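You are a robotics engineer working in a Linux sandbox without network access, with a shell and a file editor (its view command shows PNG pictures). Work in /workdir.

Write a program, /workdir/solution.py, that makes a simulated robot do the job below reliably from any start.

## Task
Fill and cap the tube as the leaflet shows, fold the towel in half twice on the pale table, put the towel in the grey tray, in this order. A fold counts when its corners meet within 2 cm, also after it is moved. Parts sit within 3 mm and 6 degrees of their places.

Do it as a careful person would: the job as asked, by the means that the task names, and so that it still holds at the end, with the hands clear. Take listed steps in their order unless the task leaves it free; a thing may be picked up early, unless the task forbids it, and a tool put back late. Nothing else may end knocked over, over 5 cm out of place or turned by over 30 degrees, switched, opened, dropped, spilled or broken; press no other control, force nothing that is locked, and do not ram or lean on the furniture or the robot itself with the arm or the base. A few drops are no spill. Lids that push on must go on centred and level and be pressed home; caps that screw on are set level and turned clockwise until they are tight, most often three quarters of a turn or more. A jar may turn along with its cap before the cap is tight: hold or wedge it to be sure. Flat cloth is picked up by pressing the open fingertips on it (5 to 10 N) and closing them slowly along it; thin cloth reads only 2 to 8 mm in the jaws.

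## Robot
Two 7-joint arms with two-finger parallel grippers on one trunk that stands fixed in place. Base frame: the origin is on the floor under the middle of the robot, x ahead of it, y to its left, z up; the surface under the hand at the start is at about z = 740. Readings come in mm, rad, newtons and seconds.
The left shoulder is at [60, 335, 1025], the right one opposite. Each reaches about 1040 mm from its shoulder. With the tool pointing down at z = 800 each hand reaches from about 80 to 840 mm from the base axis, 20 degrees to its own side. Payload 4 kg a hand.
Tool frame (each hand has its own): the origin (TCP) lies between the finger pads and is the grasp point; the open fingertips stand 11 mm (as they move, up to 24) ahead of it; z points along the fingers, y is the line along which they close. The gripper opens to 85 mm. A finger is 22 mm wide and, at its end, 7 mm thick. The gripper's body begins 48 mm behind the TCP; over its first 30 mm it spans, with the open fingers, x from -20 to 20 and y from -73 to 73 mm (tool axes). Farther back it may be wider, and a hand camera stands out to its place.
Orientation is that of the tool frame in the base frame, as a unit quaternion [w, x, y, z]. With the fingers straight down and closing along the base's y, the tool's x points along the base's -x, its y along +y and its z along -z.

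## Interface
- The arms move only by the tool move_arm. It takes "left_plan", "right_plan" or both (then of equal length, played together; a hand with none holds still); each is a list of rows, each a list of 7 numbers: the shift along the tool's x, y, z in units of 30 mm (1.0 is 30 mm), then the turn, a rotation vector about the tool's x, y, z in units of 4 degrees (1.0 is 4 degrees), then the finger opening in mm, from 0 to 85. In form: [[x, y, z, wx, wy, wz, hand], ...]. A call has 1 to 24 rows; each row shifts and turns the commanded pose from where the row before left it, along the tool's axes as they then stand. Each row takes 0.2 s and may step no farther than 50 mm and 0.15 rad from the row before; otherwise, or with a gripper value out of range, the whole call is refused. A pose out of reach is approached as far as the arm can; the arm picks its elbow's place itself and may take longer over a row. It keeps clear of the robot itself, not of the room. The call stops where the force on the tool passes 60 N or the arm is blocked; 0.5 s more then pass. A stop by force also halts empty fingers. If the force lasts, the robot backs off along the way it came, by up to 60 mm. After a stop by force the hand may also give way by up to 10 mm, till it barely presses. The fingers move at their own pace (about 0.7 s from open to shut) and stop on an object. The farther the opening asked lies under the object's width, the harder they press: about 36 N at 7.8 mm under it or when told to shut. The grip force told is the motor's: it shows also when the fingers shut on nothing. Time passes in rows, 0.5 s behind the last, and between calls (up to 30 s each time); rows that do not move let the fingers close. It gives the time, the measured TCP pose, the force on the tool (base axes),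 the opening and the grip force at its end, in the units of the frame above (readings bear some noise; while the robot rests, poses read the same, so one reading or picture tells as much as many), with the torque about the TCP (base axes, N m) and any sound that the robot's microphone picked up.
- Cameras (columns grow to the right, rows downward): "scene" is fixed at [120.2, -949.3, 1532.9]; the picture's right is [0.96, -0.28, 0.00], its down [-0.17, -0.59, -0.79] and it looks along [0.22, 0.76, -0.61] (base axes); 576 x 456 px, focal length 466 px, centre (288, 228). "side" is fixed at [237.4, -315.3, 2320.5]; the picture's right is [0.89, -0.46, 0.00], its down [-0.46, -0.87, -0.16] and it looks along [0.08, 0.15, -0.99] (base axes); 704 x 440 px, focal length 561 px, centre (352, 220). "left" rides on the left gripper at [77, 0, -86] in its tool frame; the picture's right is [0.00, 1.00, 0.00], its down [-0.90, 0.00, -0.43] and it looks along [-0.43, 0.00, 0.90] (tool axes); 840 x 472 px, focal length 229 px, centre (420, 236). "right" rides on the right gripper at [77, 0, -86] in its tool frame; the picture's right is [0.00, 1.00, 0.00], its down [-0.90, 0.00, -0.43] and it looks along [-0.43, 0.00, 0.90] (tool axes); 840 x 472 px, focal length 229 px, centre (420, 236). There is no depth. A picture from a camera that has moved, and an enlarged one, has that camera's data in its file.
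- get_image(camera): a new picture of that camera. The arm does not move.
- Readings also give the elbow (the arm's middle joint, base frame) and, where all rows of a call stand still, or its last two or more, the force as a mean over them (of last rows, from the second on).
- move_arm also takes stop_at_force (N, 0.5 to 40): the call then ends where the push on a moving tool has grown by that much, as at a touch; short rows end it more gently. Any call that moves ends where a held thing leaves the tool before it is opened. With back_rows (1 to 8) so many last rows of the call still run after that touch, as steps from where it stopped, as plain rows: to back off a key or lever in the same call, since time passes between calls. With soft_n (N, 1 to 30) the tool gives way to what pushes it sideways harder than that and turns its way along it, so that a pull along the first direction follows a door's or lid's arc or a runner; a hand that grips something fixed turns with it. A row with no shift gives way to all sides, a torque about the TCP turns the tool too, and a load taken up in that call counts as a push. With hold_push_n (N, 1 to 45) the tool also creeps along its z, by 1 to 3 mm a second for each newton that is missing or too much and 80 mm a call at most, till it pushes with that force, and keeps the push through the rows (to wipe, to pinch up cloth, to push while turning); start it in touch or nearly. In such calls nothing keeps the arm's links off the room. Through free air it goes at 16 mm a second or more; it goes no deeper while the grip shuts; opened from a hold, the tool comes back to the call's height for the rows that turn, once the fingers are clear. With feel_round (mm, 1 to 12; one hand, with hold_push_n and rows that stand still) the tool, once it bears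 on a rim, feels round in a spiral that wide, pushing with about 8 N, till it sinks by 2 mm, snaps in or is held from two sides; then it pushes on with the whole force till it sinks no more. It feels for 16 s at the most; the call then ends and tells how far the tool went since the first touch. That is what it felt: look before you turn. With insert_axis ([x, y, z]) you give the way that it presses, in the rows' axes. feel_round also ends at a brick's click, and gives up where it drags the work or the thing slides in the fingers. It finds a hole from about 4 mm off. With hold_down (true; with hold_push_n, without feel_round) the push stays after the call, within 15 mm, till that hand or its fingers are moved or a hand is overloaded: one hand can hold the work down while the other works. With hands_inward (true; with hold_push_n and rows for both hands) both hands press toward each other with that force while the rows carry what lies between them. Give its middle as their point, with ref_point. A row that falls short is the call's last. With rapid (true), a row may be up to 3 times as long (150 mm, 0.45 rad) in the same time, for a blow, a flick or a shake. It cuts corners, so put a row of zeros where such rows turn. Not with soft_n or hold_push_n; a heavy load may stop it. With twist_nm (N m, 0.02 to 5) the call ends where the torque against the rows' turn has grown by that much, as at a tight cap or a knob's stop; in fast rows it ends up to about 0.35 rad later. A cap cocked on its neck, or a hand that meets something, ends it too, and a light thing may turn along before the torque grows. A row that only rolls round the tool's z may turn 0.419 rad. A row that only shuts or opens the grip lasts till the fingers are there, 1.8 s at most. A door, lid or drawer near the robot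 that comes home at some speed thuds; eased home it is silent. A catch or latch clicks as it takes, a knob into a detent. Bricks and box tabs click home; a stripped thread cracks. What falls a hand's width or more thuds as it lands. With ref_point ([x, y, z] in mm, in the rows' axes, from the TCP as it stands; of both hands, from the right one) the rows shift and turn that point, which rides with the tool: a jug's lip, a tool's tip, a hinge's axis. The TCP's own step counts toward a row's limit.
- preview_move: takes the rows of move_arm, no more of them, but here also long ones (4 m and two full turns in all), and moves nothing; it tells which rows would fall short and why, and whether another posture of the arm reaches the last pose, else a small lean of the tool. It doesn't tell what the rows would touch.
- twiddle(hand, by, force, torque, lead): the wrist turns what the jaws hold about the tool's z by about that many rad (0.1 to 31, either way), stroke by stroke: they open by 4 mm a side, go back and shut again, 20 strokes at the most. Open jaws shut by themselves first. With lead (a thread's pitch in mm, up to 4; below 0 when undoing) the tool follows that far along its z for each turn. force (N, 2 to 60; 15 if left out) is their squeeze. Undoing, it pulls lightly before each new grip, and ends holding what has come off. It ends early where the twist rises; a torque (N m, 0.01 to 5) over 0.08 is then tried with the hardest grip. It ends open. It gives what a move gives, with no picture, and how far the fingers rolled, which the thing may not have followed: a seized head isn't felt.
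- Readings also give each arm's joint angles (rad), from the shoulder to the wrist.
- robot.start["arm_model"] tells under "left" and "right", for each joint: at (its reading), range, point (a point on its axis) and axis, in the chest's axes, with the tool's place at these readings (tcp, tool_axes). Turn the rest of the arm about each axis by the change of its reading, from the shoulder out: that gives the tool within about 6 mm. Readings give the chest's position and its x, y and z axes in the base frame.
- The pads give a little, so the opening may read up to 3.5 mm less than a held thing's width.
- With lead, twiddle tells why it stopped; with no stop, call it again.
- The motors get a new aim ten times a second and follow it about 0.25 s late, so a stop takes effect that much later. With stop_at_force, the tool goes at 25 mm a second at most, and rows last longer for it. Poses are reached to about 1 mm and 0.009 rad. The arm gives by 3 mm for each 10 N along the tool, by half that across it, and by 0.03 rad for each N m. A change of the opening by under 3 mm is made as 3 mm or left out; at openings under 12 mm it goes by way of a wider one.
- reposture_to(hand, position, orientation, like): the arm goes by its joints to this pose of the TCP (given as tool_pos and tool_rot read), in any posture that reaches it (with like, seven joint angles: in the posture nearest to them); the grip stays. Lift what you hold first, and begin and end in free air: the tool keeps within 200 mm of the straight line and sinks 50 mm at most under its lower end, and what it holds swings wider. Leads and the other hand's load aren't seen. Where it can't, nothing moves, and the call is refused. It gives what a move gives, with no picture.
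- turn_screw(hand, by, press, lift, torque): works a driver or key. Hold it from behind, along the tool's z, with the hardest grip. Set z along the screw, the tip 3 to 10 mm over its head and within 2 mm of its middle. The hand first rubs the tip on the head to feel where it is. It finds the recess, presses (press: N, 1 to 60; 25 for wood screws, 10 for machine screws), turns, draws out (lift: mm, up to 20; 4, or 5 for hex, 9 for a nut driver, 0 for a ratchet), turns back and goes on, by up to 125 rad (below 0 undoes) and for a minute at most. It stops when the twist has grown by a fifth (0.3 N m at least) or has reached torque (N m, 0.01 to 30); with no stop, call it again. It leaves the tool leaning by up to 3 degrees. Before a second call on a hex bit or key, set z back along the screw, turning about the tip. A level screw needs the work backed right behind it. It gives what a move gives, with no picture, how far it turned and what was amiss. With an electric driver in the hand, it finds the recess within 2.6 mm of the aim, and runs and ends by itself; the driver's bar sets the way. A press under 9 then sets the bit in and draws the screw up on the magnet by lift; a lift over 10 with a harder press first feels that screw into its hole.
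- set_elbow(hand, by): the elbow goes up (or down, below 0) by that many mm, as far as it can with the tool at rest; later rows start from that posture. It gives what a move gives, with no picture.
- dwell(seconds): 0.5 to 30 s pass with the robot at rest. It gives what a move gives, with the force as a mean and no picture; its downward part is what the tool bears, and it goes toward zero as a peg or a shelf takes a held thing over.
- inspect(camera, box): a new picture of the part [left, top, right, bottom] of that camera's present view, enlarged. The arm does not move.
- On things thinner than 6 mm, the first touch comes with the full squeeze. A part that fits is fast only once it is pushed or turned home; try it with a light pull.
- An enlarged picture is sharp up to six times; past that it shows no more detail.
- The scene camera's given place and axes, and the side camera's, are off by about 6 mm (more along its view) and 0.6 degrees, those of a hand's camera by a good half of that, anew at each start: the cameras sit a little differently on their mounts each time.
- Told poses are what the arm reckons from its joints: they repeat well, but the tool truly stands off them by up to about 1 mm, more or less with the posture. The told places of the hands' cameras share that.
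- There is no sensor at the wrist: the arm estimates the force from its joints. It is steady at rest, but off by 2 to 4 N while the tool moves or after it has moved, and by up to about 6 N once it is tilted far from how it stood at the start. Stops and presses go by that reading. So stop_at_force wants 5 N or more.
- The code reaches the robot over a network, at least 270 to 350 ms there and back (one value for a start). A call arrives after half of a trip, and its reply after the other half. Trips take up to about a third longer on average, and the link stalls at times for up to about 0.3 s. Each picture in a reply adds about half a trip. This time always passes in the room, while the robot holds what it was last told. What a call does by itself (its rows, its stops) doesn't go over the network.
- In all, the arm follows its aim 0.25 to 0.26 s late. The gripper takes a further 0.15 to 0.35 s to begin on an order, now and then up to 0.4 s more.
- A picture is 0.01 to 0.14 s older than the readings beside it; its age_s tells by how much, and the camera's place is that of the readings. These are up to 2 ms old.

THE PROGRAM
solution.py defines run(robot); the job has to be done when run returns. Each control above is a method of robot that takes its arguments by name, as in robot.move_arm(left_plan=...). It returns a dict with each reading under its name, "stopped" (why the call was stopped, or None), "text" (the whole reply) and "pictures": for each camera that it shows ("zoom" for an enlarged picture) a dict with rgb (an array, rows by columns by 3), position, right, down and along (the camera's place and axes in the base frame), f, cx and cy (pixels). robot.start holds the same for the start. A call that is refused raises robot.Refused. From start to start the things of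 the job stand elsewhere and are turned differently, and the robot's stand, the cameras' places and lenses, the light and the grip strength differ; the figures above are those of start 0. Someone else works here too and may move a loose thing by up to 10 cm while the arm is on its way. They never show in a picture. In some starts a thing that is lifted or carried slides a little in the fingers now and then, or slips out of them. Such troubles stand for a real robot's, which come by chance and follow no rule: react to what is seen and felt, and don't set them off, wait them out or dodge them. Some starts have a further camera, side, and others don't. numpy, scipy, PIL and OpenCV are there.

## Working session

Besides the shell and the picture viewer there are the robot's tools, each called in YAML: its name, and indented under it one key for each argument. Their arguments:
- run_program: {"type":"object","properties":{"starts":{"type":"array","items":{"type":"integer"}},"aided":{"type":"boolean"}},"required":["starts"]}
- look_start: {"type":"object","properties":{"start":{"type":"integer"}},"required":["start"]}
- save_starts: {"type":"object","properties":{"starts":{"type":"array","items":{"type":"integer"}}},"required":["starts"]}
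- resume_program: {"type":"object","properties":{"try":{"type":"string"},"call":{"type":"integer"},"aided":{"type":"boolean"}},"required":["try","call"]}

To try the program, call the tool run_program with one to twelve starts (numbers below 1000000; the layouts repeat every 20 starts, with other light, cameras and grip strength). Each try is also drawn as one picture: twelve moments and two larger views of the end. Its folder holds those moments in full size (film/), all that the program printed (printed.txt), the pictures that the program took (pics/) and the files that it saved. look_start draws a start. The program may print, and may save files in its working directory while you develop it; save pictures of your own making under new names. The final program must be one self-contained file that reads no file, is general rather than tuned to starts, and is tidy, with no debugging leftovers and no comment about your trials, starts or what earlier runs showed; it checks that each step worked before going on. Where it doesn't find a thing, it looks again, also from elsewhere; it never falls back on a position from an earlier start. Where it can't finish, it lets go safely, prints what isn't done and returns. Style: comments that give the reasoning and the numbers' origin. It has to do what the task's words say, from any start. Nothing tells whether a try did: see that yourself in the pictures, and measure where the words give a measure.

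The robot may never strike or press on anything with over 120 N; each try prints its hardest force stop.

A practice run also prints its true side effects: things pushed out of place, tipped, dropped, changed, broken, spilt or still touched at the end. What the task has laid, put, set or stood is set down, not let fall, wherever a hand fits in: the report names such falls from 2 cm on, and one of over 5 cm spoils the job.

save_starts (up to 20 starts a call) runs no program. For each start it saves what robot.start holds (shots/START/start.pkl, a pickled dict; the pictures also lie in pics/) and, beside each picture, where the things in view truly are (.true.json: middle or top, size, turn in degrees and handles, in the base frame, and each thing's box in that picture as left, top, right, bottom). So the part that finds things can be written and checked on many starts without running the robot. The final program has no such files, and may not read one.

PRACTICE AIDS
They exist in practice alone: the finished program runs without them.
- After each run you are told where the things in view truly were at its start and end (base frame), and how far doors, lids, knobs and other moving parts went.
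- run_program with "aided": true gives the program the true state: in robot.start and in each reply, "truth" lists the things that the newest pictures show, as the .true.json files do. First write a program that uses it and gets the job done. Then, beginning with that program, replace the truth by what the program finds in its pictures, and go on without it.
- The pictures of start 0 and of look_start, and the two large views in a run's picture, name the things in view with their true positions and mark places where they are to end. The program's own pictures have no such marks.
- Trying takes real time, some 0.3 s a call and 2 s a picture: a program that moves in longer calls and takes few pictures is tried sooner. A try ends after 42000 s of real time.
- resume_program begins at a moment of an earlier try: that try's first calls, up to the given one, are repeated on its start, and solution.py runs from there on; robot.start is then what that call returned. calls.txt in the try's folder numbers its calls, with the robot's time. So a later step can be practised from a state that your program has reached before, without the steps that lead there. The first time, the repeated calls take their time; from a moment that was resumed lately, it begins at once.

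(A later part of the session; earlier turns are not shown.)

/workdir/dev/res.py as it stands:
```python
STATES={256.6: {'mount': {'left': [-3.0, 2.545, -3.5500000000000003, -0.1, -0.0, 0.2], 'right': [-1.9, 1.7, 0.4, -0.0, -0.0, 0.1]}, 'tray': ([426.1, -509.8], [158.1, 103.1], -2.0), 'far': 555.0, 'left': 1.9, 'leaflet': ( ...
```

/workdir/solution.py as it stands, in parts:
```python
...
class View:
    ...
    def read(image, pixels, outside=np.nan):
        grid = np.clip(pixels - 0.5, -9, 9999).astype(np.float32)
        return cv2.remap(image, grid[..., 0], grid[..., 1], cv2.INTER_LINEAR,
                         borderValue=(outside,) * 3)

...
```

run_program:
  starts: [61,63,65,67,70,71,72,73,75,77,78,80]
  aided: true

```text
start 61: the program ran to its end; ended at 49 s after 29 calls; force stops 0; side effects: none; picture: runs/041_start61/film.png
truly, at the start (base frame, mm): clear tube middle [470.0, 105.0, 835.0], turned -22.0 degrees; practice shuttle middle [287.0, 327.0, 790.0], turned -119.0 degrees; practice shuttle middle [401.0, 281.0, 790.0], turned 83.0 degrees; practice shuttle middle [497.0, 331.0, 787.0], turned -146.0 degrees; practice shuttle middle [388.0, 180.0, 790.0], turned 83.0 degrees; pull cap middle [285.0, 192.0, 761.0], turned 83.0 degrees; towel middle [370.0, -163.0, 762.0], its own corners [[273.0, -147.0, 744.0], [350.0, -103.0, 744.0], [354.0, -79.0, 764.0], [448.0, -313.0, 751.0]], 27% lying open; pale table top [615.0, -125.0, 740.0], turned -90.0 degrees; grey tray top [384.0, -503.0, 744.0], turned 90.0 degrees; shuttle board middle [394.0, 230.0, 746.0], turned -97.0 degrees
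truly, at the end (base frame, mm): clear tube middle [480.0, 167.0, 837.0], turned -23.0 degrees; practice shuttle middle [287.0, 327.0, 790.0], turned -119.0 degrees; practice shuttle middle [401.0, 281.0, 790.0], turned 83.0 degrees; practice shuttle middle [497.0, 331.0, 787.0], turned -146.0 degrees; practice shuttle middle [388.0, 180.0, 790.0], turned 83.0 degrees; pull cap middle [285.0, 192.0, 761.0], turned 83.0 degrees; towel middle [370.0, -163.0, 762.0], its own corners [[273.0, -147.0, 744.0], [350.0, -103.0, 744.0], [354.0, -79.0, 764.0], [448.0, -313.0, 751.0]], 27% lying open; pale table top [615.0, -125.0, 740.0], turned -90.0 degrees; grey tray top [384.0, -503.0, 744.0], turned 90.0 degrees; shuttle board middle [394.0, 230.0, 746.0], turned -97.0 degrees; grey tray middle [384.0, -503.0, 755.0], turned -90.0 degrees
EXC NameError("name 'true_corners' is not defined")

start 63: the program ran to its end; ended at 20 s after 11 calls; force stops 0; side effects: none; picture: runs/041_start63/film.png
truly, at the start (base frame, mm): clear tube middle [545.0, 127.0, 837.0], turned -50.0 degrees; practice shuttle middle [357.0, 282.0, 790.0], turned 83.0 degrees; practice shuttle middle [486.0, 328.0, 787.0], turned -88.0 degrees; practice shuttle middle [556.0, 256.0, 790.0], turned 83.0 degrees; practice shuttle middle [443.0, 168.0, 790.0], turned 83.0 degrees; pull cap middle [340.0, 181.0, 761.0], turned 83.0 degrees; towel middle [452.0, -79.0, 762.0], its own corners [[365.0, -63.0, 743.0], [446.0, -25.0, 744.0], [437.0, 15.0, 770.0], [530.0, -229.0, 764.0]], 26% lying open; pale table top [665.0, -125.0, 740.0], turned -90.0 degrees; grey tray top [427.0, -510.0, 744.0], turned 88.0 degrees; shuttle board middle [450.0, 217.0, 746.0], turned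 -97.0 degrees
truly, at the end (base frame, mm): clear tube middle [545.0, 127.0, 837.0], turned -50.0 degrees; practice shuttle middle [357.0, 282.0, 790.0], turned 83.0 degrees; practice shuttle middle [486.0, 328.0, 787.0], turned -88.0 degrees; practice shuttle middle [556.0, 256.0, 790.0], turned 83.0 degrees; practice shuttle middle [443.0, 168.0, 790.0], turned 83.0 degrees; pull cap middle [340.0, 181.0, 761.0], turned 83.0 degrees; towel middle [452.0, -79.0, 762.0], its own corners [[365.0, -63.0, 743.0], [446.0, -25.0, 744.0], [437.0, 15.0, 770.0], [530.0, -229.0, 764.0]], 26% lying open; pale table top [665.0, -125.0, 740.0], turned -90.0 degrees; grey tray top [427.0, -510.0, 744.0], turned 88.0 degrees; shuttle board middle [450.0, 217.0, 746.0], turned -97.0 degrees; grey tray middle [427.0, -510.0, 755.0], turned -92.0 degrees; tube leaflet middle [834.0, -24.0, 873.0], turned -93.0 degrees
EXC NameError("name 'true_corners' is not defined")

start 65: the program ran to its end; ended at 20 s after 11 calls; force stops 0; side effects: none; picture: runs/041_start65/film.png
truly, at the start (base frame, mm): clear tube middle [523.0, 196.0, 837.0], turned -106.0 degrees; practice shuttle middle [350.0, 375.0, 790.0], turned -2.0 degrees; practice shuttle middle [462.0, 328.0, 790.0], turned -123.0 degrees; practice shuttle middle [556.0, 314.0, 790.0], turned 68.0 degrees; practice shuttle middle [423.0, 225.0, 790.0], turned 74.0 degrees; pull cap middle [323.0, 253.0, 761.0], turned 74.0 degrees; towel middle [419.0, -36.0, 762.0], its own corners [[333.0, -16.0, 743.0], [412.0, 19.0, 744.0], [398.0, 51.0, 772.0], [492.0, -188.0, 754.0]], 26% lying open; pale table top [665.0, -75.0, 740.0], turned -90.0 degrees; grey tray top [440.0, -438.0, 744.0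], turned 97.0 degrees; shuttle board middle [437.0, 273.0, 746.0], turned -106.0 degrees
truly, at the end (base frame, mm): clear tube middle [523.0, 196.0, 837.0], turned -106.0 degrees; practice shuttle middle [350.0, 375.0, 790.0], turned -2.0 degrees; practice shuttle middle [462.0, 328.0, 790.0], turned -123.0 degrees; practice shuttle middle [556.0, 314.0, 790.0], turned 68.0 degrees; practice shuttle middle [423.0, 225.0, 790.0], turned 74.0 degrees; pull cap middle [323.0, 253.0, 761.0], turned 74.0 degrees; towel middle [419.0, -36.0, 762.0], its own corners [[333.0, -16.0, 743.0], [412.0, 19.0, 744.0], [398.0, 51.0, 772.0], [492.0, -188.0, 754.0]], 26% lying open; pale table top [665.0, -75.0, 740.0], turned -90.0 degrees; grey tray top [440.0, -438.0, 744.0], turned 97.0 degrees; shuttle board middle [437.0, 273.0, 746.0], turned -106.0 degrees; grey tray middle [440.0, -438.0, 755.0], turned -83.0 degrees
EXC NameError("name 'true_corners' is not defined")

start 67: the program ran to its end; ended at 24 s after 12 calls; force stops 0; side effects: none; picture: runs/041_start67/film.png
truly, at the start (base frame, mm): clear tube middle [546.0, 216.0, 837.0], turned -94.0 degrees; practice shuttle middle [338.0, 304.0, 790.0], turned 64.0 degrees; practice shuttle middle [450.0, 326.0, 790.0], turned 86.0 degrees; practice shuttle middle [567.0, 379.0, 787.0], turned -90.0 degrees; practice shuttle middle [443.0, 224.0, 790.0], turned 86.0 degrees; pull cap middle [340.0, 172.0, 760.0], turned 28.0 degrees; towel middle [477.0, -116.0, 760.0], its own corners [[382.0, -133.0, 743.0], [436.0, -62.0, 743.0], [434.0, -35.0, 759.0], [619.0, -211.0, 752.0]], 27% lying open; pale table top [665.0, -75.0, 740.0], turned -90.0 degrees; grey tray top [473.0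, -445.0, 744.0], turned 91.0 degrees; shuttle board middle [446.0, 274.0, 746.0], turned -94.0 degrees
truly, at the end (base frame, mm): clear tube middle [546.0, 216.0, 837.0], turned -94.0 degrees; practice shuttle middle [338.0, 304.0, 790.0], turned 64.0 degrees; practice shuttle middle [450.0, 326.0, 790.0], turned 86.0 degrees; practice shuttle middle [567.0, 379.0, 787.0], turned -90.0 degrees; practice shuttle middle [443.0, 224.0, 790.0], turned 86.0 degrees; pull cap middle [340.0, 172.0, 760.0], turned 28.0 degrees; towel middle [477.0, -116.0, 760.0], its own corners [[382.0, -133.0, 743.0], [436.0, -62.0, 743.0], [434.0, -35.0, 759.0], [619.0, -211.0, 752.0]], 27% lying open; pale table top [665.0, -75.0, 740.0], turned -90.0 degrees; grey tray top [473.0, -445.0, 744.0], turned 91.0 degrees; shuttle board middle [446.0, 274.0, 746.0], turned -94.0 degrees; grey tray middle [473.0, -445.0, 755.0], turned -89.0 degrees; tube leaflet middle [798.0, -35.0, 873.0], turned -91.0 degrees
EXC NameError("name 'true_corners' is not defined")

start 70: the program ran to its end; ended at 21 s after 11 calls; force stops 0; side effects: none; picture: runs/041_start70/film.png
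truly, at the start (base frame, mm): clear tube middle [473.0, 146.0, 837.0], turned -113.0 degrees; practice shuttle middle [278.0, 357.0, 787.0], turned 65.0 degrees; practice shuttle middle [372.0, 329.0, 790.0], turned 47.0 degrees; practice shuttle middle [474.0, 265.0, 790.0], turned 39.0 degrees; practice shuttle middle [373.0, 187.0, 790.0], turned 88.0 degrees; pull cap middle [266.0, 150.0, 761.0], turned -140.0 degrees; towel middle [412.0, -82.0, 761.0], its own corners [[319.0, -77.0, 743.0], [394.0, -23.0, 743.0], [404.0, 4.0, 743.0], [520.0, -211.0, 748.0]], 27% lying open; pale table top [615.0, -125.0, 740.0], turned -90.0 degrees; grey tray top [387.0, -510.0, 744.0], turned 80.0 degrees; shuttle board middle [375.0, 237.0, 746.0], turned -92.0 degrees
truly, at the end (base frame, mm): clear tube middle [473.0, 146.0, 837.0], turned -113.0 degrees; practice shuttle middle [278.0, 357.0, 787.0], turned 65.0 degrees; practice shuttle middle [372.0, 329.0, 790.0], turned 47.0 degrees; practice shuttle middle [474.0, 265.0, 790.0], turned 39.0 degrees; practice shuttle middle [373.0, 187.0, 790.0], turned 88.0 degrees; pull cap middle [266.0, 150.0, 761.0], turned -140.0 degrees; towel middle [412.0, -82.0, 761.0], its own corners [[319.0, -77.0, 743.0], [394.0, -23.0, 743.0], [404.0, 4.0, 743.0], [520.0, -211.0, 748.0]], 27% lying open; pale table top [615.0, -125.0, 740.0], turned -90.0 degrees; grey tray top [387.0, -510.0, 744.0], turned 80.0 degrees; shuttle board middle [375.0, 237.0, 746.0], turned -92.0 degrees; grey tray middle [387.0, -510.0, 755.0], turned -100.0 degrees; tube leaflet middle [773.0, -41.0, 873.0], turned -76.0 degrees
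EXC NameError("name 'true_corners' is not defined")

start 71: the program ran to its end; ended at 20 s after 11 calls; force stops 0; side effects: none; picture: runs/041_start71/film.png
truly, at the start (base frame, mm): clear tube middle [514.0, 175.0, 837.0], turned -79.0 degrees; practice shuttle middle [273.0, 261.0, 790.0], turned 64.0 degrees; practice shuttle middle [371.0, 309.0, 788.0], turned 31.0 degrees; practice shuttle middle [485.0, 302.0, 790.0], turned 1.0 degrees; practice shuttle middle [429.0, 130.0, 790.0], turned -94.0 degrees; pull cap middle [313.0, 125.0, 761.0], turned 101.0 degrees; towel middle [435.0, -179.0, 761.0], its own corners [[340.0, -178.0, 743.0], [409.0, -121.0, 744.0], [402.0, -96.0, 759.0], [559.0, -293.0, 748.0]], 27% lying open; pale table top [615.0, -125.0, 740.0], turned -90.0 degrees; grey tray top [398.0, -515.0, 744.0], turned 88.0 degrees; shuttle board middle [403.0, 203.0, 746.0], turned -79.0 degrees; tube leaflet middle [698.0, -207.0, 873.0], turned -90.0 degrees
truly, at the end (base frame, mm): clear tube middle [514.0, 175.0, 837.0], turned -79.0 degrees; practice shuttle middle [273.0, 261.0, 790.0], turned 64.0 degrees; practice shuttle middle [371.0, 309.0, 788.0], turned 31.0 degrees; practice shuttle middle [485.0, 302.0, 790.0], turned 1.0 degrees; practice shuttle middle [429.0, 130.0, 790.0], turned -94.0 degrees; pull cap middle [313.0, 125.0, 761.0], turned 101.0 degrees; towel middle [435.0, -179.0, 761.0], its own corners [[340.0, -178.0, 743.0], [409.0, -121.0, 744.0], [402.0, -96.0, 759.0], [559.0, -293.0, 748.0]], 27% lying open; pale table top [615.0, -125.0, 740.0], turned -90.0 degrees; grey tray top [398.0, -515.0, 744.0], turned 88.0 degrees; shuttle board middle [403.0, 203.0, 746.0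], turned -79.0 degrees; grey tray middle [398.0, -515.0, 755.0], turned -92.0 degrees; tube leaflet middle [698.0, -207.0, 873.0], turned -90.0 degrees
EXC NameError("name 'true_corners' is not defined")

start 72: the program ran to its end; ended at 21 s after 11 calls; force stops 0; side effects: none; picture: runs/041_start72/film.png
truly, at the start (base frame, mm): clear tube middle [497.0, 153.0, 837.0], turned -76.0 degrees; practice shuttle middle [300.0, 273.0, 790.0], turned 90.0 degrees; practice shuttle middle [400.0, 274.0, 790.0], turned 90.0 degrees; practice shuttle middle [488.0, 336.0, 787.0], turned -53.0 degrees; practice shuttle middle [401.0, 172.0, 790.0], turned 90.0 degrees; pull cap middle [304.0, 153.0, 761.0], turned 102.0 degrees; towel middle [332.0, -115.0, 761.0], its own corners [[241.0, -95.0, 743.0], [325.0, -60.0, 744.0], [322.0, -26.0, 777.0], [414.0, -272.0, 755.0]], 27% lying open; pale table top [615.0, -125.0, 740.0], turned -90.0 degrees; grey tray top [390.0, -526.0, 744.0], turned 88.0 degrees; tube leaflet middle [731.0, -89.0, 873.0], turned -98.0 degrees; shuttle board middle [400.0, 222.0, 746.0], turned -90.0 degrees
truly, at the end (base frame, mm): clear tube middle [497.0, 153.0, 837.0], turned -76.0 degrees; practice shuttle middle [300.0, 273.0, 790.0], turned 90.0 degrees; practice shuttle middle [400.0, 274.0, 790.0], turned 90.0 degrees; practice shuttle middle [488.0, 336.0, 787.0], turned -53.0 degrees; practice shuttle middle [401.0, 172.0, 790.0], turned 90.0 degrees; pull cap middle [304.0, 153.0, 761.0], turned 102.0 degrees; towel middle [332.0, -115.0, 761.0], its own corners [[241.0, -95.0, 743.0], [325.0, -60.0, 744.0], [322.0, -26.0, 777.0], [414.0, -272.0, 755.0]], 27% lying open; pale table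 top [615.0, -125.0, 740.0], turned -90.0 degrees; grey tray top [390.0, -526.0, 744.0], turned 88.0 degrees; shuttle board middle [400.0, 222.0, 746.0], turned -90.0 degrees; grey tray middle [390.0, -526.0, 755.0], turned -92.0 degrees; tube leaflet middle [731.0, -89.0, 873.0], turned -98.0 degrees
EXC NameError("name 'true_corners' is not defined")

start 73: the program ran to its end; ended at 23 s after 12 calls; force stops 0; side effects: none; picture: runs/041_start73/film.png
truly, at the start (base frame, mm): clear tube middle [543.0, 262.0, 837.0], turned -83.0 degrees; practice shuttle middle [328.0, 338.0, 790.0], turned 97.0 degrees; practice shuttle middle [435.0, 385.0, 790.0], turned -38.0 degrees; practice shuttle middle [527.0, 363.0, 790.0], turned 97.0 degrees; practice shuttle middle [440.0, 249.0, 790.0], turned 97.0 degrees; pull cap middle [337.0, 237.0, 761.0], turned 97.0 degrees; towel middle [461.0, -49.0, 761.0], its own corners [[365.0, -53.0, 743.0], [430.0, 7.0, 743.0], [431.0, 33.0, 746.0], [588.0, -160.0, 752.0]], 27% lying open; pale table top [665.0, -75.0, 740.0], turned -90.0 degrees; grey tray top [424.0, -471.0, 744.0], turned 86.0 degrees; shuttle board middle [434.0, 299.0, 746.0], turned -83.0 degrees
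truly, at the end (base frame, mm): clear tube middle [543.0, 262.0, 837.0], turned -83.0 degrees; practice shuttle middle [328.0, 338.0, 790.0], turned 97.0 degrees; practice shuttle middle [435.0, 385.0, 790.0], turned -38.0 degrees; practice shuttle middle [527.0, 363.0, 790.0], turned 97.0 degrees; practice shuttle middle [440.0, 249.0, 790.0], turned 97.0 degrees; pull cap middle [337.0, 237.0, 761.0], turned 97.0 degrees; towel middle [461.0, -49.0, 761.0], its own corners [[365.0, -53.0, 743.0], [430.0, 7.0, 743.0], [431.0, 33.0, 746.0], [588.0, -160.0, 752.0]], 27% lying open; pale table top [665.0, -75.0, 740.0], turned -90.0 degrees; grey tray top [424.0, -471.0, 744.0], turned 86.0 degrees; shuttle board middle [434.0, 299.0, 746.0], turned -83.0 degrees; grey tray middle [424.0, -471.0, 755.0], turned -94.0 degrees
EXC NameError("name 'true_corners' is not defined")

start 75: the program ran to its end; ended at 20 s after 11 calls; force stops 0; side effects: none; picture: runs/041_start75/film.png
truly, at the start (base frame, mm): clear tube middle [523.0, 136.0, 837.0], turned -134.0 degrees; practice shuttle middle [301.0, 292.0, 790.0], turned -48.0 degrees; practice shuttle middle [426.0, 293.0, 790.0], turned 4.0 degrees; practice shuttle middle [519.0, 253.0, 790.0], turned 90.0 degrees; practice shuttle middle [420.0, 150.0, 790.0], turned 90.0 degrees; pull cap middle [316.0, 149.0, 761.0], turned 90.0 degrees; towel middle [431.0, -96.0, 762.0], its own corners [[343.0, -96.0, 743.0], [416.0, -44.0, 743.0], [402.0, -17.0, 779.0], [520.0, -237.0, 747.0]], 26% lying open; pale table top [615.0, -125.0, 740.0], turned -90.0 degrees; grey tray top [411.0, -484.0, 744.0], turned 83.0 degrees; shuttle board middle [420.0, 200.0, 746.0], turned -90.0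 degrees
truly, at the end (base frame, mm): clear tube middle [523.0, 136.0, 837.0], turned -134.0 degrees; practice shuttle middle [301.0, 292.0, 790.0], turned -48.0 degrees; practice shuttle middle [426.0, 293.0, 790.0], turned 4.0 degrees; practice shuttle middle [519.0, 253.0, 790.0], turned 90.0 degrees; practice shuttle middle [420.0, 150.0, 790.0], turned 90.0 degrees; pull cap middle [316.0, 149.0, 761.0], turned 90.0 degrees; towel middle [431.0, -96.0, 762.0], its own corners [[343.0, -96.0, 743.0], [416.0, -44.0, 743.0], [402.0, -17.0, 779.0], [520.0, -237.0, 747.0]], 26% lying open; pale table top [615.0, -125.0, 740.0], turned -90.0 degrees; grey tray top [411.0, -484.0, 744.0], turned 83.0 degrees; shuttle board middle [420.0, 200.0, 746.0], turned -90.0 degrees; grey tray middle [411.0, -484.0, 755.0], turned -97.0 degrees; tube leaflet middle [734.0, -19.0, 873.0], turned -86.0 degrees
EXC NameError("name 'true_corners' is not defined")

start 77: the program ran to its end; ended at 34 s after 13 calls; force stops 0; side effects: none; picture: runs/041_start77/film.png
truly, at the start (base frame, mm): clear tube middle [552.0, 242.0, 837.0], turned -93.0 degrees; practice shuttle middle [365.0, 363.0, 790.0], turned 137.0 degrees; practice shuttle middle [453.0, 349.0, 790.0], turned 87.0 degrees; practice shuttle middle [552.0, 385.0, 790.0], turned -152.0 degrees; practice shuttle middle [448.0, 247.0, 790.0], turned 87.0 degrees; pull cap middle [339.0, 235.0, 761.0], turned -32.0 degrees; towel middle [487.0, -25.0, 762.0], its own corners [[391.0, -44.0, 743.0], [440.0, 29.0, 743.0], [443.0, 53.0, 753.0], [626.0, -115.0, 750.0]], 27% lying open; pale table top [665.0, -25.0, 740.0], turned -90.0 degrees; grey tray top [451.0, -383.0, 744.0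], turned 96.0 degrees; shuttle board middle [451.0, 297.0, 746.0], turned -93.0 degrees
truly, at the end (base frame, mm): clear tube middle [552.0, 242.0, 837.0], turned -93.0 degrees; practice shuttle middle [365.0, 363.0, 790.0], turned 137.0 degrees; practice shuttle middle [453.0, 349.0, 790.0], turned 87.0 degrees; practice shuttle middle [552.0, 385.0, 790.0], turned -152.0 degrees; practice shuttle middle [448.0, 247.0, 790.0], turned 87.0 degrees; pull cap middle [339.0, 235.0, 761.0], turned -32.0 degrees; towel middle [487.0, -25.0, 762.0], its own corners [[391.0, -44.0, 743.0], [440.0, 29.0, 743.0], [443.0, 53.0, 753.0], [626.0, -115.0, 750.0]], 27% lying open; pale table top [665.0, -25.0, 740.0], turned -90.0 degrees; grey tray top [451.0, -383.0, 744.0], turned 96.0 degrees; shuttle board middle [451.0, 297.0, 746.0], turned -93.0 degrees; grey tray middle [451.0, -383.0, 755.0], turned -84.0 degrees; tube leaflet middle [817.0, 51.0, 873.0], turned -90.0 degrees
EXC NameError("name 'true_corners' is not defined")

start 78: the program ran to its end; ended at 19 s after 11 calls; force stops 0; side effects: none; picture: runs/041_start78/film.png
truly, at the start (base frame, mm): clear tube middle [522.0, 161.0, 837.0], turned -90.0 degrees; practice shuttle middle [318.0, 263.0, 790.0], turned 90.0 degrees; practice shuttle middle [419.0, 300.0, 790.0], turned 54.0 degrees; practice shuttle middle [531.0, 282.0, 790.0], turned -88.0 degrees; practice shuttle middle [428.0, 141.0, 790.0], turned -61.0 degrees; pull cap middle [314.0, 161.0, 761.0], turned 90.0 degrees; towel middle [389.0, -69.0, 762.0], its own corners [[306.0, -56.0, 743.0], [373.0, -11.0, 743.0], [371.0, 20.0, 767.0], [490.0, -209.0, 751.0]], 26% lying open; pale table top [615.0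, -125.0, 740.0], turned -90.0 degrees; grey tray top [401.0, -498.0, 744.0], turned 88.0 degrees; tube leaflet middle [725.0, -63.0, 873.0], turned -80.0 degrees; shuttle board middle [418.0, 211.0, 746.0], turned -90.0 degrees
truly, at the end (base frame, mm): clear tube middle [522.0, 161.0, 837.0], turned -90.0 degrees; practice shuttle middle [318.0, 263.0, 790.0], turned 90.0 degrees; practice shuttle middle [419.0, 300.0, 790.0], turned 54.0 degrees; practice shuttle middle [531.0, 282.0, 790.0], turned -88.0 degrees; practice shuttle middle [428.0, 141.0, 790.0], turned -61.0 degrees; pull cap middle [314.0, 161.0, 761.0], turned 90.0 degrees; towel middle [389.0, -69.0, 762.0], its own corners [[306.0, -56.0, 743.0], [373.0, -11.0, 743.0], [371.0, 20.0, 767.0], [490.0, -209.0, 751.0]], 26% lying open; pale table top [615.0, -125.0, 740.0], turned -90.0 degrees; grey tray top [401.0, -498.0, 744.0], turned 88.0 degrees; shuttle board middle [418.0, 211.0, 746.0], turned -90.0 degrees; grey tray middle [401.0, -498.0, 755.0], turned -92.0 degrees; tube leaflet middle [725.0, -63.0, 873.0], turned -80.0 degrees
EXC NameError("name 'true_corners' is not defined")

start 80: the program ran to its end; ended at 19 s after 11 calls; force stops 0; side effects: none; picture: runs/041_start80/film.png
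truly, at the start (base frame, mm): clear tube middle [503.0, 201.0, 837.0], turned -99.0 degrees; practice shuttle middle [294.0, 255.0, 790.0], turned 95.0 degrees; practice shuttle middle [372.0, 285.0, 790.0], turned -165.0 degrees; practice shuttle middle [462.0, 306.0, 790.0], turned -138.0 degrees; practice shuttle middle [403.0, 163.0, 790.0], turned 95.0 degrees; pull cap middle [299.0, 153.0, 761.0], turned 95.0 degrees; towel middle [338.0, -124.0, 761.0], its own corners [[247.0, -118.0, 743.0], [323.0, -68.0, 743.0], [306.0, -39.0, 774.0], [440.0, -260.0, 754.0]], 25% lying open; pale table top [615.0, -125.0, 740.0], turned -90.0 degrees; grey tray top [419.0, -487.0, 744.0], turned 91.0 degrees; shuttle board middle [398.0, 213.0, 746.0], turned -85.0 degrees; tube leaflet middle [743.0, -179.0, 873.0], turned -89.0 degrees
truly, at the end (base frame, mm): clear tube middle [503.0, 201.0, 837.0], turned -99.0 degrees; practice shuttle middle [294.0, 255.0, 790.0], turned 95.0 degrees; practice shuttle middle [372.0, 285.0, 790.0], turned -165.0 degrees; practice shuttle middle [462.0, 306.0, 790.0], turned -138.0 degrees; practice shuttle middle [403.0, 163.0, 790.0], turned 95.0 degrees; pull cap middle [299.0, 153.0, 761.0], turned 95.0 degrees; towel middle [338.0, -124.0, 761.0], its own corners [[247.0, -118.0, 743.0], [323.0, -68.0, 743.0], [306.0, -39.0, 774.0], [440.0, -260.0, 754.0]], 25% lying open; pale table top [615.0, -125.0, 740.0], turned -90.0 degrees; grey tray top [419.0, -487.0, 744.0], turned 91.0 degrees; shuttle board middle [398.0, 213.0, 746.0], turned -85.0 degrees; grey tray middle [419.0, -487.0, 755.0], turned -89.0 degrees
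EXC NameError("name 'true_corners' is not defined")
```

```bash
cd /workdir && cat >> src/zdev.py <<'E'
def true_corners():
    return np.array([t for t in REC.truth if t['name']=='towel'][0]['own_corners'],float)
E
cat > dev/undef.py <<'E'
import dis,builtins,sys
sys.path.insert(0,'/workdir'); import solution as S
code=compile(open('/workdir/solution.py').read(),'s','exec'); used=set(); stored=set(); attrs=set()
def walk(c):
    for i in dis.get_instructions(c):
        if i.opname in('LOAD_GLOBAL','LOAD_NAME'): used.add(i.argval)
        if i.opname in('STORE_GLOBAL','STORE_NAME'): stored.add(i.argval)
        if i.opname in('LOAD_ATTR','LOAD_METHOD'): attrs.add(i.argval)
    for k in c.co_consts:
        if hasattr(k,'co_code'): walk(k)
walk(code)
print('undefined:',[n for n in used if not hasattr(S,n) and not hasattr(builtins,n) and n not in stored and not n.startswith('__')])
print('unused:',[n for n in stored if n not in used and n not in attrs and not n.startswith('__')])
E
cat dev/build.sh; echo 'python /workdir/dev/undef.py' >> dev/build.sh; dev/build.sh x41
```

```text
#!/bin/bash
cd /workdir; cat src/[a-g]_*.py src/zdev.py dev/res.py dev/$1.py > solution.py; python -m pyflakes solution.py 2>/dev/null | grep -v "imported but\|redefinition"; python -c "import solution"
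undefined: []
unused: ['resumed', 'green', 'GATE', 'clear']
```

run_program:
  starts: [61,63,65,67,70,71,72,73,75,77,78,80]
  aided: true

```text
start 61: the program ran to its end; ended at 591 s after 252 calls; force stops 0; side effects: court towel is still touched; picture: runs/042_start61/film.png
truly, at the start (base frame, mm): clear tube middle [470.0, 105.0, 835.0], turned -22.0 degrees; practice shuttle middle [287.0, 327.0, 790.0], turned -119.0 degrees; practice shuttle middle [401.0, 281.0, 790.0], turned 83.0 degrees; practice shuttle middle [497.0, 331.0, 787.0], turned -146.0 degrees; practice shuttle middle [388.0, 180.0, 790.0], turned 83.0 degrees; pull cap middle [285.0, 192.0, 761.0], turned 83.0 degrees; towel middle [370.0, -163.0, 762.0], its own corners [[273.0, -147.0, 744.0], [350.0, -103.0, 744.0], [354.0, -79.0, 764.0], [448.0, -313.0, 751.0]], 27% lying open; pale table top [615.0, -125.0, 740.0], turned -90.0 degrees; grey tray top [384.0, -503.0, 744.0], turned 90.0 degrees; shuttle board middle [394.0, 230.0, 746.0], turned -97.0 degrees
truly, at the end (base frame, mm): clear tube middle [484.0, 170.0, 837.0], turned -23.0 degrees; practice shuttle middle [287.0, 327.0, 790.0], turned -119.0 degrees; practice shuttle middle [401.0, 281.0, 790.0], turned 83.0 degrees; practice shuttle middle [497.0, 331.0, 787.0], turned -146.0 degrees; practice shuttle middle [388.0, 180.0, 790.0], turned 83.0 degrees; pull cap middle [285.0, 192.0, 761.0], turned 83.0 degrees; towel middle [416.0, -179.0, 756.0], its own corners [[497.0, -67.0, 743.0], [474.0, -128.0, 743.0], [505.0, -359.0, 772.0], [341.0, -212.0, 743.0]], 31% lying open; pale table top [615.0, -125.0, 740.0], turned -90.0 degrees; grey tray top [384.0, -503.0, 744.0],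 turned 90.0 degrees; grey tray middle [384.0, -503.0, 755.0], turned -90.0 degrees; shuttle board middle [394.0, 230.0, 746.0], turned -97.0 degrees; tube leaflet middle [743.0, -94.0, 873.0], turned -75.0 degrees; red t-shirt middle [667.0, -694.0, 772.0], its own corners (two of the hem, then the upper outer ends) [[746.0, -689.0, 741.0], [674.0, -698.0, 741.0], [618.0, -596.0, 741.0], [722.0, -771.0, 741.0]], the middle of its top edge [584.0, -672.0, 745.0], 21% lying open
EXC SystemError('time limit')

start 63: the program ran to its end; ended at 592 s after 265 calls; force stops 0; side effects: none; picture: runs/042_start63/film.png
truly, at the start (base frame, mm): clear tube middle [545.0, 127.0, 837.0], turned -50.0 degrees; practice shuttle middle [357.0, 282.0, 790.0], turned 83.0 degrees; practice shuttle middle [486.0, 328.0, 787.0], turned -88.0 degrees; practice shuttle middle [556.0, 256.0, 790.0], turned 83.0 degrees; practice shuttle middle [443.0, 168.0, 790.0], turned 83.0 degrees; pull cap middle [340.0, 181.0, 761.0], turned 83.0 degrees; towel middle [452.0, -79.0, 762.0], its own corners [[365.0, -63.0, 743.0], [446.0, -25.0, 744.0], [437.0, 15.0, 770.0], [530.0, -229.0, 764.0]], 26% lying open; pale table top [665.0, -125.0, 740.0], turned -90.0 degrees; grey tray top [427.0, -510.0, 744.0], turned 88.0 degrees; shuttle board middle [450.0, 217.0, 746.0], turned -97.0 degrees
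truly, at the end (base frame, mm): clear tube middle [545.0, 127.0, 837.0], turned -50.0 degrees; practice shuttle middle [357.0, 282.0, 790.0], turned 83.0 degrees; practice shuttle middle [486.0, 328.0, 787.0], turned -88.0 degrees; practice shuttle middle [556.0, 256.0, 790.0], turned 83.0 degrees; practice shuttle middle [443.0, 168.0, 790.0], turned 83.0 degrees; pull cap middle [340.0, 181.0, 761.0], turned 83.0 degrees; towel middle [417.0, -134.0, 760.0], its own corners [[371.0, -137.0, 744.0], [407.0, -35.0, 765.0], [434.0, -24.0, 755.0], [377.0, -186.0, 743.0]], 27% lying open; pale table top [665.0, -125.0, 740.0], turned -90.0 degrees; grey tray top [427.0, -510.0, 744.0], turned 88.0 degrees; grey tray middle [427.0, -510.0, 755.0], turned -92.0 degrees; shuttle board middle [450.0, 217.0, 746.0], turned -97.0 degrees
EXC SystemError('time limit')

start 65: the program ran to its end; ended at 593 s after 248 calls; force stops 0; side effects: court towel is still touched; picture: runs/042_start65/film.png
truly, at the start (base frame, mm): clear tube middle [523.0, 196.0, 837.0], turned -106.0 degrees; practice shuttle middle [350.0, 375.0, 790.0], turned -2.0 degrees; practice shuttle middle [462.0, 328.0, 790.0], turned -123.0 degrees; practice shuttle middle [556.0, 314.0, 790.0], turned 68.0 degrees; practice shuttle middle [423.0, 225.0, 790.0], turned 74.0 degrees; pull cap middle [323.0, 253.0, 761.0], turned 74.0 degrees; towel middle [419.0, -36.0, 762.0], its own corners [[333.0, -16.0, 743.0], [412.0, 19.0, 744.0], [398.0, 51.0, 772.0], [492.0, -188.0, 754.0]], 26% lying open; pale table top [665.0, -75.0, 740.0], turned -90.0 degrees; grey tray top [440.0, -438.0, 744.0], turned 97.0 degrees; shuttle board middle [437.0, 273.0, 746.0], turned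 -106.0 degrees
truly, at the end (base frame, mm): clear tube middle [523.0, 196.0, 837.0], turned -106.0 degrees; practice shuttle middle [350.0, 375.0, 790.0], turned -2.0 degrees; practice shuttle middle [462.0, 328.0, 790.0], turned -123.0 degrees; practice shuttle middle [556.0, 314.0, 790.0], turned 68.0 degrees; practice shuttle middle [423.0, 225.0, 790.0], turned 74.0 degrees; pull cap middle [323.0, 253.0, 761.0], turned 74.0 degrees; towel middle [420.0, -127.0, 795.0], its own corners [[498.0, -322.0, 761.0], [457.0, -265.0, 843.0], [462.0, 13.0, 743.0], [495.0, 35.0, 743.0]], 28% lying open; pale table top [665.0, -75.0, 740.0], turned -90.0 degrees; grey tray top [440.0, -438.0, 744.0], turned 97.0 degrees; grey tray middle [440.0, -438.0, 755.0], turned -83.0 degrees; shuttle board middle [437.0, 273.0, 746.0], turned -106.0 degrees; tube leaflet middle [844.0, -48.0, 873.0], turned -89.0 degrees
EXC SystemError('time limit')

start 67: the program ran to its end; ended at 593 s after 248 calls; force stops 0; side effects: court towel is still touched; picture: runs/042_start67/film.png
truly, at the start (base frame, mm): clear tube middle [546.0, 216.0, 837.0], turned -94.0 degrees; practice shuttle middle [338.0, 304.0, 790.0], turned 64.0 degrees; practice shuttle middle [450.0, 326.0, 790.0], turned 86.0 degrees; practice shuttle middle [567.0, 379.0, 787.0], turned -90.0 degrees; practice shuttle middle [443.0, 224.0, 790.0], turned 86.0 degrees; pull cap middle [340.0, 172.0, 760.0], turned 28.0 degrees; towel middle [477.0, -116.0, 760.0], its own corners [[382.0, -133.0, 743.0], [436.0, -62.0, 743.0], [434.0, -35.0, 759.0], [619.0, -211.0, 752.0]], 27% lying open; pale table top [665.0, -75.0, 740.0], turned -90.0 degrees; grey tray top [473.0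, -445.0, 744.0], turned 91.0 degrees; shuttle board middle [446.0, 274.0, 746.0], turned -94.0 degrees
truly, at the end (base frame, mm): clear tube middle [546.0, 216.0, 837.0], turned -94.0 degrees; practice shuttle middle [338.0, 304.0, 790.0], turned 64.0 degrees; practice shuttle middle [450.0, 326.0, 790.0], turned 86.0 degrees; practice shuttle middle [567.0, 379.0, 787.0], turned -90.0 degrees; practice shuttle middle [443.0, 224.0, 790.0], turned 86.0 degrees; pull cap middle [340.0, 172.0, 760.0], turned 28.0 degrees; towel middle [440.0, -56.0, 756.0], its own corners [[312.0, -200.0, 743.0], [309.0, 76.0, 743.0], [404.0, 73.0, 809.0], [404.0, -193.0, 814.0]], 56% lying open; pale table top [665.0, -75.0, 740.0], turned -90.0 degrees; grey tray top [473.0, -445.0, 744.0], turned 91.0 degrees; shuttle board middle [446.0, 274.0, 746.0], turned -94.0 degrees; grey tray middle [473.0, -445.0, 755.0], turned -89.0 degrees; tube leaflet middle [798.0, -35.0, 873.0], turned -91.0 degrees
EXC SystemError('time limit')

start 70: the program ran to its end; ended at 591 s after 231 calls; force stops 0; side effects: court towel is still touched; picture: runs/042_start70/film.png
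truly, at the start (base frame, mm): clear tube middle [473.0, 146.0, 837.0], turned -113.0 degrees; practice shuttle middle [278.0, 357.0, 787.0], turned 65.0 degrees; practice shuttle middle [372.0, 329.0, 790.0], turned 47.0 degrees; practice shuttle middle [474.0, 265.0, 790.0], turned 39.0 degrees; practice shuttle middle [373.0, 187.0, 790.0], turned 88.0 degrees; pull cap middle [266.0, 150.0, 761.0], turned -140.0 degrees; towel middle [412.0, -82.0, 761.0], its own corners [[319.0, -77.0, 743.0], [394.0, -23.0, 743.0], [404.0, 4.0, 743.0], [520.0, -211.0, 748.0]], 27% lying open; pale table top [615.0, -125.0, 740.0], turned -90.0 degrees; grey tray top [387.0, -510.0, 744.0], turned 80.0 degrees; shuttle board middle [375.0, 237.0, 746.0], turned -92.0 degrees
truly, at the end (base frame, mm): clear tube middle [473.0, 146.0, 837.0], turned -113.0 degrees; practice shuttle middle [278.0, 357.0, 787.0], turned 65.0 degrees; practice shuttle middle [372.0, 329.0, 790.0], turned 47.0 degrees; practice shuttle middle [474.0, 265.0, 790.0], turned 39.0 degrees; practice shuttle middle [373.0, 187.0, 790.0], turned 88.0 degrees; pull cap middle [266.0, 150.0, 761.0], turned -140.0 degrees; towel middle [407.0, -382.0, 797.0], its own corners [[435.0, -197.0, 743.0], [466.0, -208.0, 743.0], [398.0, -451.0, 979.0], [457.0, -403.0, 790.0]], 30% lying open; pale table top [615.0, -125.0, 740.0], turned -90.0 degrees; grey tray top [387.0, -510.0, 744.0], turned 80.0 degrees; grey tray middle [387.0, -510.0, 755.0], turned -100.0 degrees; tube leaflet middle [773.0, -41.0, 873.0], turned -76.0 degrees; red t-shirt middle [667.0, -694.0, 772.0], its own corners (two of the hem, then the upper outer ends) [[746.0, -689.0, 741.0], [674.0, -698.0, 741.0], [618.0, -596.0, 741.0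], [722.0, -771.0, 741.0]], the middle of its top edge [584.0, -672.0, 745.0], 21% lying open
EXC SystemError('time limit')

start 71: the program ran to its end; ended at 592 s after 249 calls; force stops 0; side effects: court towel is still touched; picture: runs/042_start71/film.png
truly, at the start (base frame, mm): clear tube middle [514.0, 175.0, 837.0], turned -79.0 degrees; practice shuttle middle [273.0, 261.0, 790.0], turned 64.0 degrees; practice shuttle middle [371.0, 309.0, 788.0], turned 31.0 degrees; practice shuttle middle [485.0, 302.0, 790.0], turned 1.0 degrees; practice shuttle middle [429.0, 130.0, 790.0], turned -94.0 degrees; pull cap middle [313.0, 125.0, 761.0], turned 101.0 degrees; towel middle [435.0, -179.0, 761.0], its own corners [[340.0, -178.0, 743.0], [409.0, -121.0, 744.0], [402.0, -96.0, 759.0], [559.0, -293.0, 748.0]], 27% lying open; pale table top [615.0, -125.0, 740.0], turned -90.0 degrees; grey tray top [398.0, -515.0, 744.0], turned 88.0 degrees; shuttle board middle [403.0, 203.0, 746.0], turned -79.0 degrees; tube leaflet middle [698.0, -207.0, 873.0], turned -90.0 degrees
truly, at the end (base frame, mm): clear tube middle [514.0, 175.0, 837.0], turned -79.0 degrees; practice shuttle middle [273.0, 261.0, 790.0], turned 64.0 degrees; practice shuttle middle [371.0, 309.0, 788.0], turned 31.0 degrees; practice shuttle middle [485.0, 302.0, 790.0], turned 1.0 degrees; practice shuttle middle [429.0, 130.0, 790.0], turned -94.0 degrees; pull cap middle [313.0, 125.0, 761.0], turned 101.0 degrees; towel middle [408.0, -516.0, 755.0], its own corners [[307.0, -469.0, 746.0], [291.0, -458.0, 760.0], [293.0, -457.0, 755.0], [308.0, -446.0, 750.0]], 27% lying open; pale table top [615.0, -125.0, 740.0], turned -90.0 degrees; grey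 tray top [398.0, -515.0, 744.0], turned 88.0 degrees; grey tray middle [398.0, -515.0, 755.0], turned -92.0 degrees; shuttle board middle [403.0, 203.0, 746.0], turned -79.0 degrees; red t-shirt middle [667.0, -694.0, 772.0], its own corners (two of the hem, then the upper outer ends) [[746.0, -689.0, 741.0], [674.0, -698.0, 741.0], [618.0, -596.0, 741.0], [722.0, -771.0, 741.0]], the middle of its top edge [584.0, -672.0, 745.0], 21% lying open; tube leaflet middle [698.0, -207.0, 873.0], turned -90.0 degrees
EXC SystemError('time limit')

start 72: the program ran to its end; ended at 592 s after 262 calls; force stops 0; side effects: court towel is still touched; picture: runs/042_start72/film.png
truly, at the start (base frame, mm): clear tube middle [497.0, 153.0, 837.0], turned -76.0 degrees; practice shuttle middle [300.0, 273.0, 790.0], turned 90.0 degrees; practice shuttle middle [400.0, 274.0, 790.0], turned 90.0 degrees; practice shuttle middle [488.0, 336.0, 787.0], turned -53.0 degrees; practice shuttle middle [401.0, 172.0, 790.0], turned 90.0 degrees; pull cap middle [304.0, 153.0, 761.0], turned 102.0 degrees; towel middle [332.0, -115.0, 761.0], its own corners [[241.0, -95.0, 743.0], [325.0, -60.0, 744.0], [322.0, -26.0, 777.0], [414.0, -272.0, 755.0]], 27% lying open; pale table top [615.0, -125.0, 740.0], turned -90.0 degrees; grey tray top [390.0, -526.0, 744.0], turned 88.0 degrees; tube leaflet middle [731.0, -89.0, 873.0], turned -98.0 degrees; shuttle board middle [400.0, 222.0, 746.0], turned -90.0 degrees
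truly, at the end (base frame, mm): clear tube middle [497.0, 153.0, 837.0], turned -76.0 degrees; practice shuttle middle [300.0, 273.0, 790.0], turned 90.0 degrees; practice shuttle middle [400.0, 274.0, 790.0], turned 90.0 degrees; practice shuttle middle [488.0, 336.0, 787.0], turned -53.0 degrees; practice shuttle middle [401.0, 172.0, 790.0], turned 90.0 degrees; pull cap middle [304.0, 153.0, 761.0], turned 102.0 degrees; towel middle [421.0, -77.0, 757.0], its own corners [[308.0, -20.0, 753.0], [316.0, -54.0, 802.0], [314.0, -57.0, 773.0], [308.0, -13.0, 743.0]], 25% lying open; pale table top [615.0, -125.0, 740.0], turned -90.0 degrees; grey tray top [390.0, -526.0, 744.0], turned 88.0 degrees; tube leaflet middle [731.0, -89.0, 873.0], turned -98.0 degrees; shuttle board middle [400.0, 222.0, 746.0], turned -90.0 degrees
EXC SystemError('time limit')

start 73: the program ran to its end; ended at 593 s after 244 calls; force stops 0; side effects: court towel is still touched; picture: runs/042_start73/film.png
truly, at the start (base frame, mm): clear tube middle [543.0, 262.0, 837.0], turned -83.0 degrees; practice shuttle middle [328.0, 338.0, 790.0], turned 97.0 degrees; practice shuttle middle [435.0, 385.0, 790.0], turned -38.0 degrees; practice shuttle middle [527.0, 363.0, 790.0], turned 97.0 degrees; practice shuttle middle [440.0, 249.0, 790.0], turned 97.0 degrees; pull cap middle [337.0, 237.0, 761.0], turned 97.0 degrees; towel middle [461.0, -49.0, 761.0], its own corners [[365.0, -53.0, 743.0], [430.0, 7.0, 743.0], [431.0, 33.0, 746.0], [588.0, -160.0, 752.0]], 27% lying open; pale table top [665.0, -75.0, 740.0], turned -90.0 degrees; grey tray top [424.0, -471.0, 744.0], turned 86.0 degrees; shuttle board middle [434.0, 299.0, 746.0], turned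 -83.0 degrees
truly, at the end (base frame, mm): clear tube middle [543.0, 262.0, 837.0], turned -83.0 degrees; practice shuttle middle [328.0, 338.0, 790.0], turned 97.0 degrees; practice shuttle middle [435.0, 385.0, 790.0], turned -38.0 degrees; practice shuttle middle [527.0, 363.0, 790.0], turned 97.0 degrees; practice shuttle middle [440.0, 249.0, 790.0], turned 97.0 degrees; pull cap middle [337.0, 237.0, 761.0], turned 97.0 degrees; towel middle [446.0, -192.0, 755.0], its own corners [[458.0, -125.0, 743.0], [441.0, -2.0, 757.0], [478.0, -327.0, 763.0], [500.0, -244.0, 778.0]], 37% lying open; pale table top [665.0, -75.0, 740.0], turned -90.0 degrees; grey tray top [424.0, -471.0, 744.0], turned 86.0 degrees; grey tray middle [424.0, -471.0, 755.0], turned -94.0 degrees; shuttle board middle [434.0, 299.0, 746.0], turned -83.0 degrees; tube leaflet middle [851.0, -23.0, 873.0], turned -85.0 degrees
EXC SystemError('time limit')

start 75: the program ran to its end; ended at 591 s after 252 calls; force stops 0; side effects: court towel is still touched; picture: runs/042_start75/film.png
truly, at the start (base frame, mm): clear tube middle [523.0, 136.0, 837.0], turned -134.0 degrees; practice shuttle middle [301.0, 292.0, 790.0], turned -48.0 degrees; practice shuttle middle [426.0, 293.0, 790.0], turned 4.0 degrees; practice shuttle middle [519.0, 253.0, 790.0], turned 90.0 degrees; practice shuttle middle [420.0, 150.0, 790.0], turned 90.0 degrees; pull cap middle [316.0, 149.0, 761.0], turned 90.0 degrees; towel middle [431.0, -96.0, 762.0], its own corners [[343.0, -96.0, 743.0], [416.0, -44.0, 743.0], [402.0, -17.0, 779.0], [520.0, -237.0, 747.0]], 26% lying open; pale table top [615.0, -125.0, 740.0], turned -90.0 degrees; grey tray top [411.0, -484.0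, 744.0], turned 83.0 degrees; shuttle board middle [420.0, 200.0, 746.0], turned -90.0 degrees
truly, at the end (base frame, mm): clear tube middle [523.0, 136.0, 837.0], turned -134.0 degrees; practice shuttle middle [301.0, 292.0, 790.0], turned -48.0 degrees; practice shuttle middle [426.0, 293.0, 790.0], turned 4.0 degrees; practice shuttle middle [519.0, 253.0, 790.0], turned 90.0 degrees; practice shuttle middle [420.0, 150.0, 790.0], turned 90.0 degrees; pull cap middle [316.0, 149.0, 761.0], turned 90.0 degrees; towel middle [393.0, -415.0, 823.0], its own corners [[454.0, -492.0, 915.0], [465.0, -488.0, 910.0], [414.0, -252.0, 743.0], [290.0, -225.0, 744.0]], 33% lying open; pale table top [615.0, -125.0, 740.0], turned -90.0 degrees; grey tray middle [411.0, -484.0, 755.0], turned -97.0 degrees; tube leaflet middle [734.0, -19.0, 873.0], turned -86.0 degrees; red t-shirt middle [667.0, -694.0, 772.0], its own corners (two of the hem, then the upper outer ends) [[746.0, -689.0, 741.0], [674.0, -698.0, 741.0], [618.0, -596.0, 741.0], [722.0, -771.0, 741.0]], the middle of its top edge [584.0, -672.0, 745.0], 21% lying open
EXC SystemError('time limit')

start 77: the program ran to its end; ended at 592 s after 244 calls; force stops 0; side effects: court towel is still touched; picture: runs/042_start77/film.png
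truly, at the start (base frame, mm): clear tube middle [552.0, 242.0, 837.0], turned -93.0 degrees; practice shuttle middle [365.0, 363.0, 790.0], turned 137.0 degrees; practice shuttle middle [453.0, 349.0, 790.0], turned 87.0 degrees; practice shuttle middle [552.0, 385.0, 790.0], turned -152.0 degrees; practice shuttle middle [448.0, 247.0, 790.0], turned 87.0 degrees; pull cap middle [339.0, 235.0, 761.0], turned -32.0 degrees; towel middle [487.0, -25.0, 762.0], its own corners [[391.0, -44.0, 743.0], [440.0, 29.0, 743.0], [443.0, 53.0, 753.0], [626.0, -115.0, 750.0]], 27% lying open; pale table top [665.0, -25.0, 740.0], turned -90.0 degrees; grey tray top [451.0, -383.0, 744.0], turned 96.0 degrees; shuttle board middle [451.0, 297.0, 746.0], turned -93.0 degrees
truly, at the end (base frame, mm): clear tube middle [552.0, 242.0, 837.0], turned -93.0 degrees; practice shuttle middle [365.0, 363.0, 790.0], turned 137.0 degrees; practice shuttle middle [453.0, 349.0, 790.0], turned 87.0 degrees; practice shuttle middle [552.0, 385.0, 790.0], turned -152.0 degrees; practice shuttle middle [448.0, 247.0, 790.0], turned 87.0 degrees; pull cap middle [339.0, 235.0, 761.0], turned -32.0 degrees; towel middle [422.0, 99.0, 1055.0], its own corners [[347.0, 103.0, 926.0], [478.0, 128.0, 810.0], [432.0, 105.0, 1019.0], [440.0, 116.0, 1280.0]], 17% lying open; pale table top [665.0, -25.0, 740.0], turned -90.0 degrees; grey tray top [451.0, -383.0, 744.0], turned 96.0 degrees; shuttle board middle [451.0, 297.0, 746.0], turned -93.0 degrees
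EXC SystemError('time limit')

start 78: the program ran to its end; ended at 591 s after 262 calls; force stops 0; side effects: court towel is still touched; picture: runs/042_start78/film.png
truly, at the start (base frame, mm): clear tube middle [522.0, 161.0, 837.0], turned -90.0 degrees; practice shuttle middle [318.0, 263.0, 790.0], turned 90.0 degrees; practice shuttle middle [419.0, 300.0, 790.0], turned 54.0 degrees; practice shuttle middle [531.0, 282.0, 790.0], turned -88.0 degrees; practice shuttle middle [428.0, 141.0, 790.0], turned -61.0 degrees; pull cap middle [314.0, 161.0, 761.0], turned 90.0 degrees; towel middle [389.0, -69.0, 762.0], its own corners [[306.0, -56.0, 743.0], [373.0, -11.0, 743.0], [371.0, 20.0, 767.0], [490.0, -209.0, 751.0]], 26% lying open; pale table top [615.0, -125.0, 740.0], turned -90.0 degrees; grey tray top [401.0, -498.0, 744.0], turned 88.0 degrees; tube leaflet middle [725.0, -63.0, 873.0], turned -80.0 degrees; shuttle board middle [418.0, 211.0, 746.0], turned -90.0 degrees
truly, at the end (base frame, mm): clear tube middle [522.0, 161.0, 837.0], turned -90.0 degrees; practice shuttle middle [318.0, 263.0, 790.0], turned 90.0 degrees; practice shuttle middle [419.0, 300.0, 790.0], turned 54.0 degrees; practice shuttle middle [531.0, 282.0, 790.0], turned -88.0 degrees; practice shuttle middle [428.0, 141.0, 790.0], turned -61.0 degrees; pull cap middle [314.0, 161.0, 761.0], turned 90.0 degrees; towel middle [396.0, -332.0, 806.0], its own corners [[375.0, -513.0, 877.0], [365.0, -401.0, 868.0], [403.0, -236.0, 743.0], [450.0, -136.0, 743.0]], 32% lying open; pale table top [615.0, -125.0, 740.0], turned -90.0 degrees; grey tray top [401.0, -498.0, 744.0], turned 88.0 degrees; grey tray middle [401.0, -498.0, 755.0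], turned -92.0 degrees; tube leaflet middle [725.0, -63.0, 873.0], turned -80.0 degrees; shuttle board middle [418.0, 211.0, 746.0], turned -90.0 degrees; red t-shirt middle [667.0, -694.0, 772.0], its own corners (two of the hem, then the upper outer ends) [[746.0, -689.0, 741.0], [674.0, -698.0, 741.0], [618.0, -596.0, 741.0], [722.0, -771.0, 741.0]], the middle of its top edge [584.0, -672.0, 745.0], 21% lying open
EXC SystemError('time limit')

start 80: the program ran to its end; ended at 594 s after 249 calls; force stops 0; side effects: court towel is still touched; picture: runs/042_start80/film.png
truly, at the start (base frame, mm): clear tube middle [503.0, 201.0, 837.0], turned -99.0 degrees; practice shuttle middle [294.0, 255.0, 790.0], turned 95.0 degrees; practice shuttle middle [372.0, 285.0, 790.0], turned -165.0 degrees; practice shuttle middle [462.0, 306.0, 790.0], turned -138.0 degrees; practice shuttle middle [403.0, 163.0, 790.0], turned 95.0 degrees; pull cap middle [299.0, 153.0, 761.0], turned 95.0 degrees; towel middle [338.0, -124.0, 761.0], its own corners [[247.0, -118.0, 743.0], [323.0, -68.0, 743.0], [306.0, -39.0, 774.0], [440.0, -260.0, 754.0]], 25% lying open; pale table top [615.0, -125.0, 740.0], turned -90.0 degrees; grey tray top [419.0, -487.0, 744.0], turned 91.0 degrees; shuttle board middle [398.0, 213.0, 746.0], turned -85.0 degrees; tube leaflet middle [743.0, -179.0, 873.0], turned -89.0 degrees
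truly, at the end (base frame, mm): clear tube middle [503.0, 201.0, 837.0], turned -99.0 degrees; practice shuttle middle [294.0, 255.0, 790.0], turned 95.0 degrees; practice shuttle middle [372.0, 285.0, 790.0], turned -165.0 degrees; practice shuttle middle [462.0, 306.0, 790.0], turned -138.0 degrees; practice shuttle middle [403.0, 163.0, 790.0], turned 95.0 degrees; pull cap middle [299.0, 153.0, 761.0], turned 95.0 degrees; towel middle [431.0, 15.0, 1112.0], its own corners [[406.0, 37.0, 1235.0], [378.0, 17.0, 1179.0], [489.0, 69.0, 882.0], [418.0, 44.0, 903.0]], 12% lying open; pale table top [615.0, -125.0, 740.0], turned -90.0 degrees; grey tray top [419.0, -487.0, 744.0], turned 91.0 degrees; shuttle board middle [398.0, 213.0, 746.0], turned -85.0 degrees
EXC SystemError('time limit')
```

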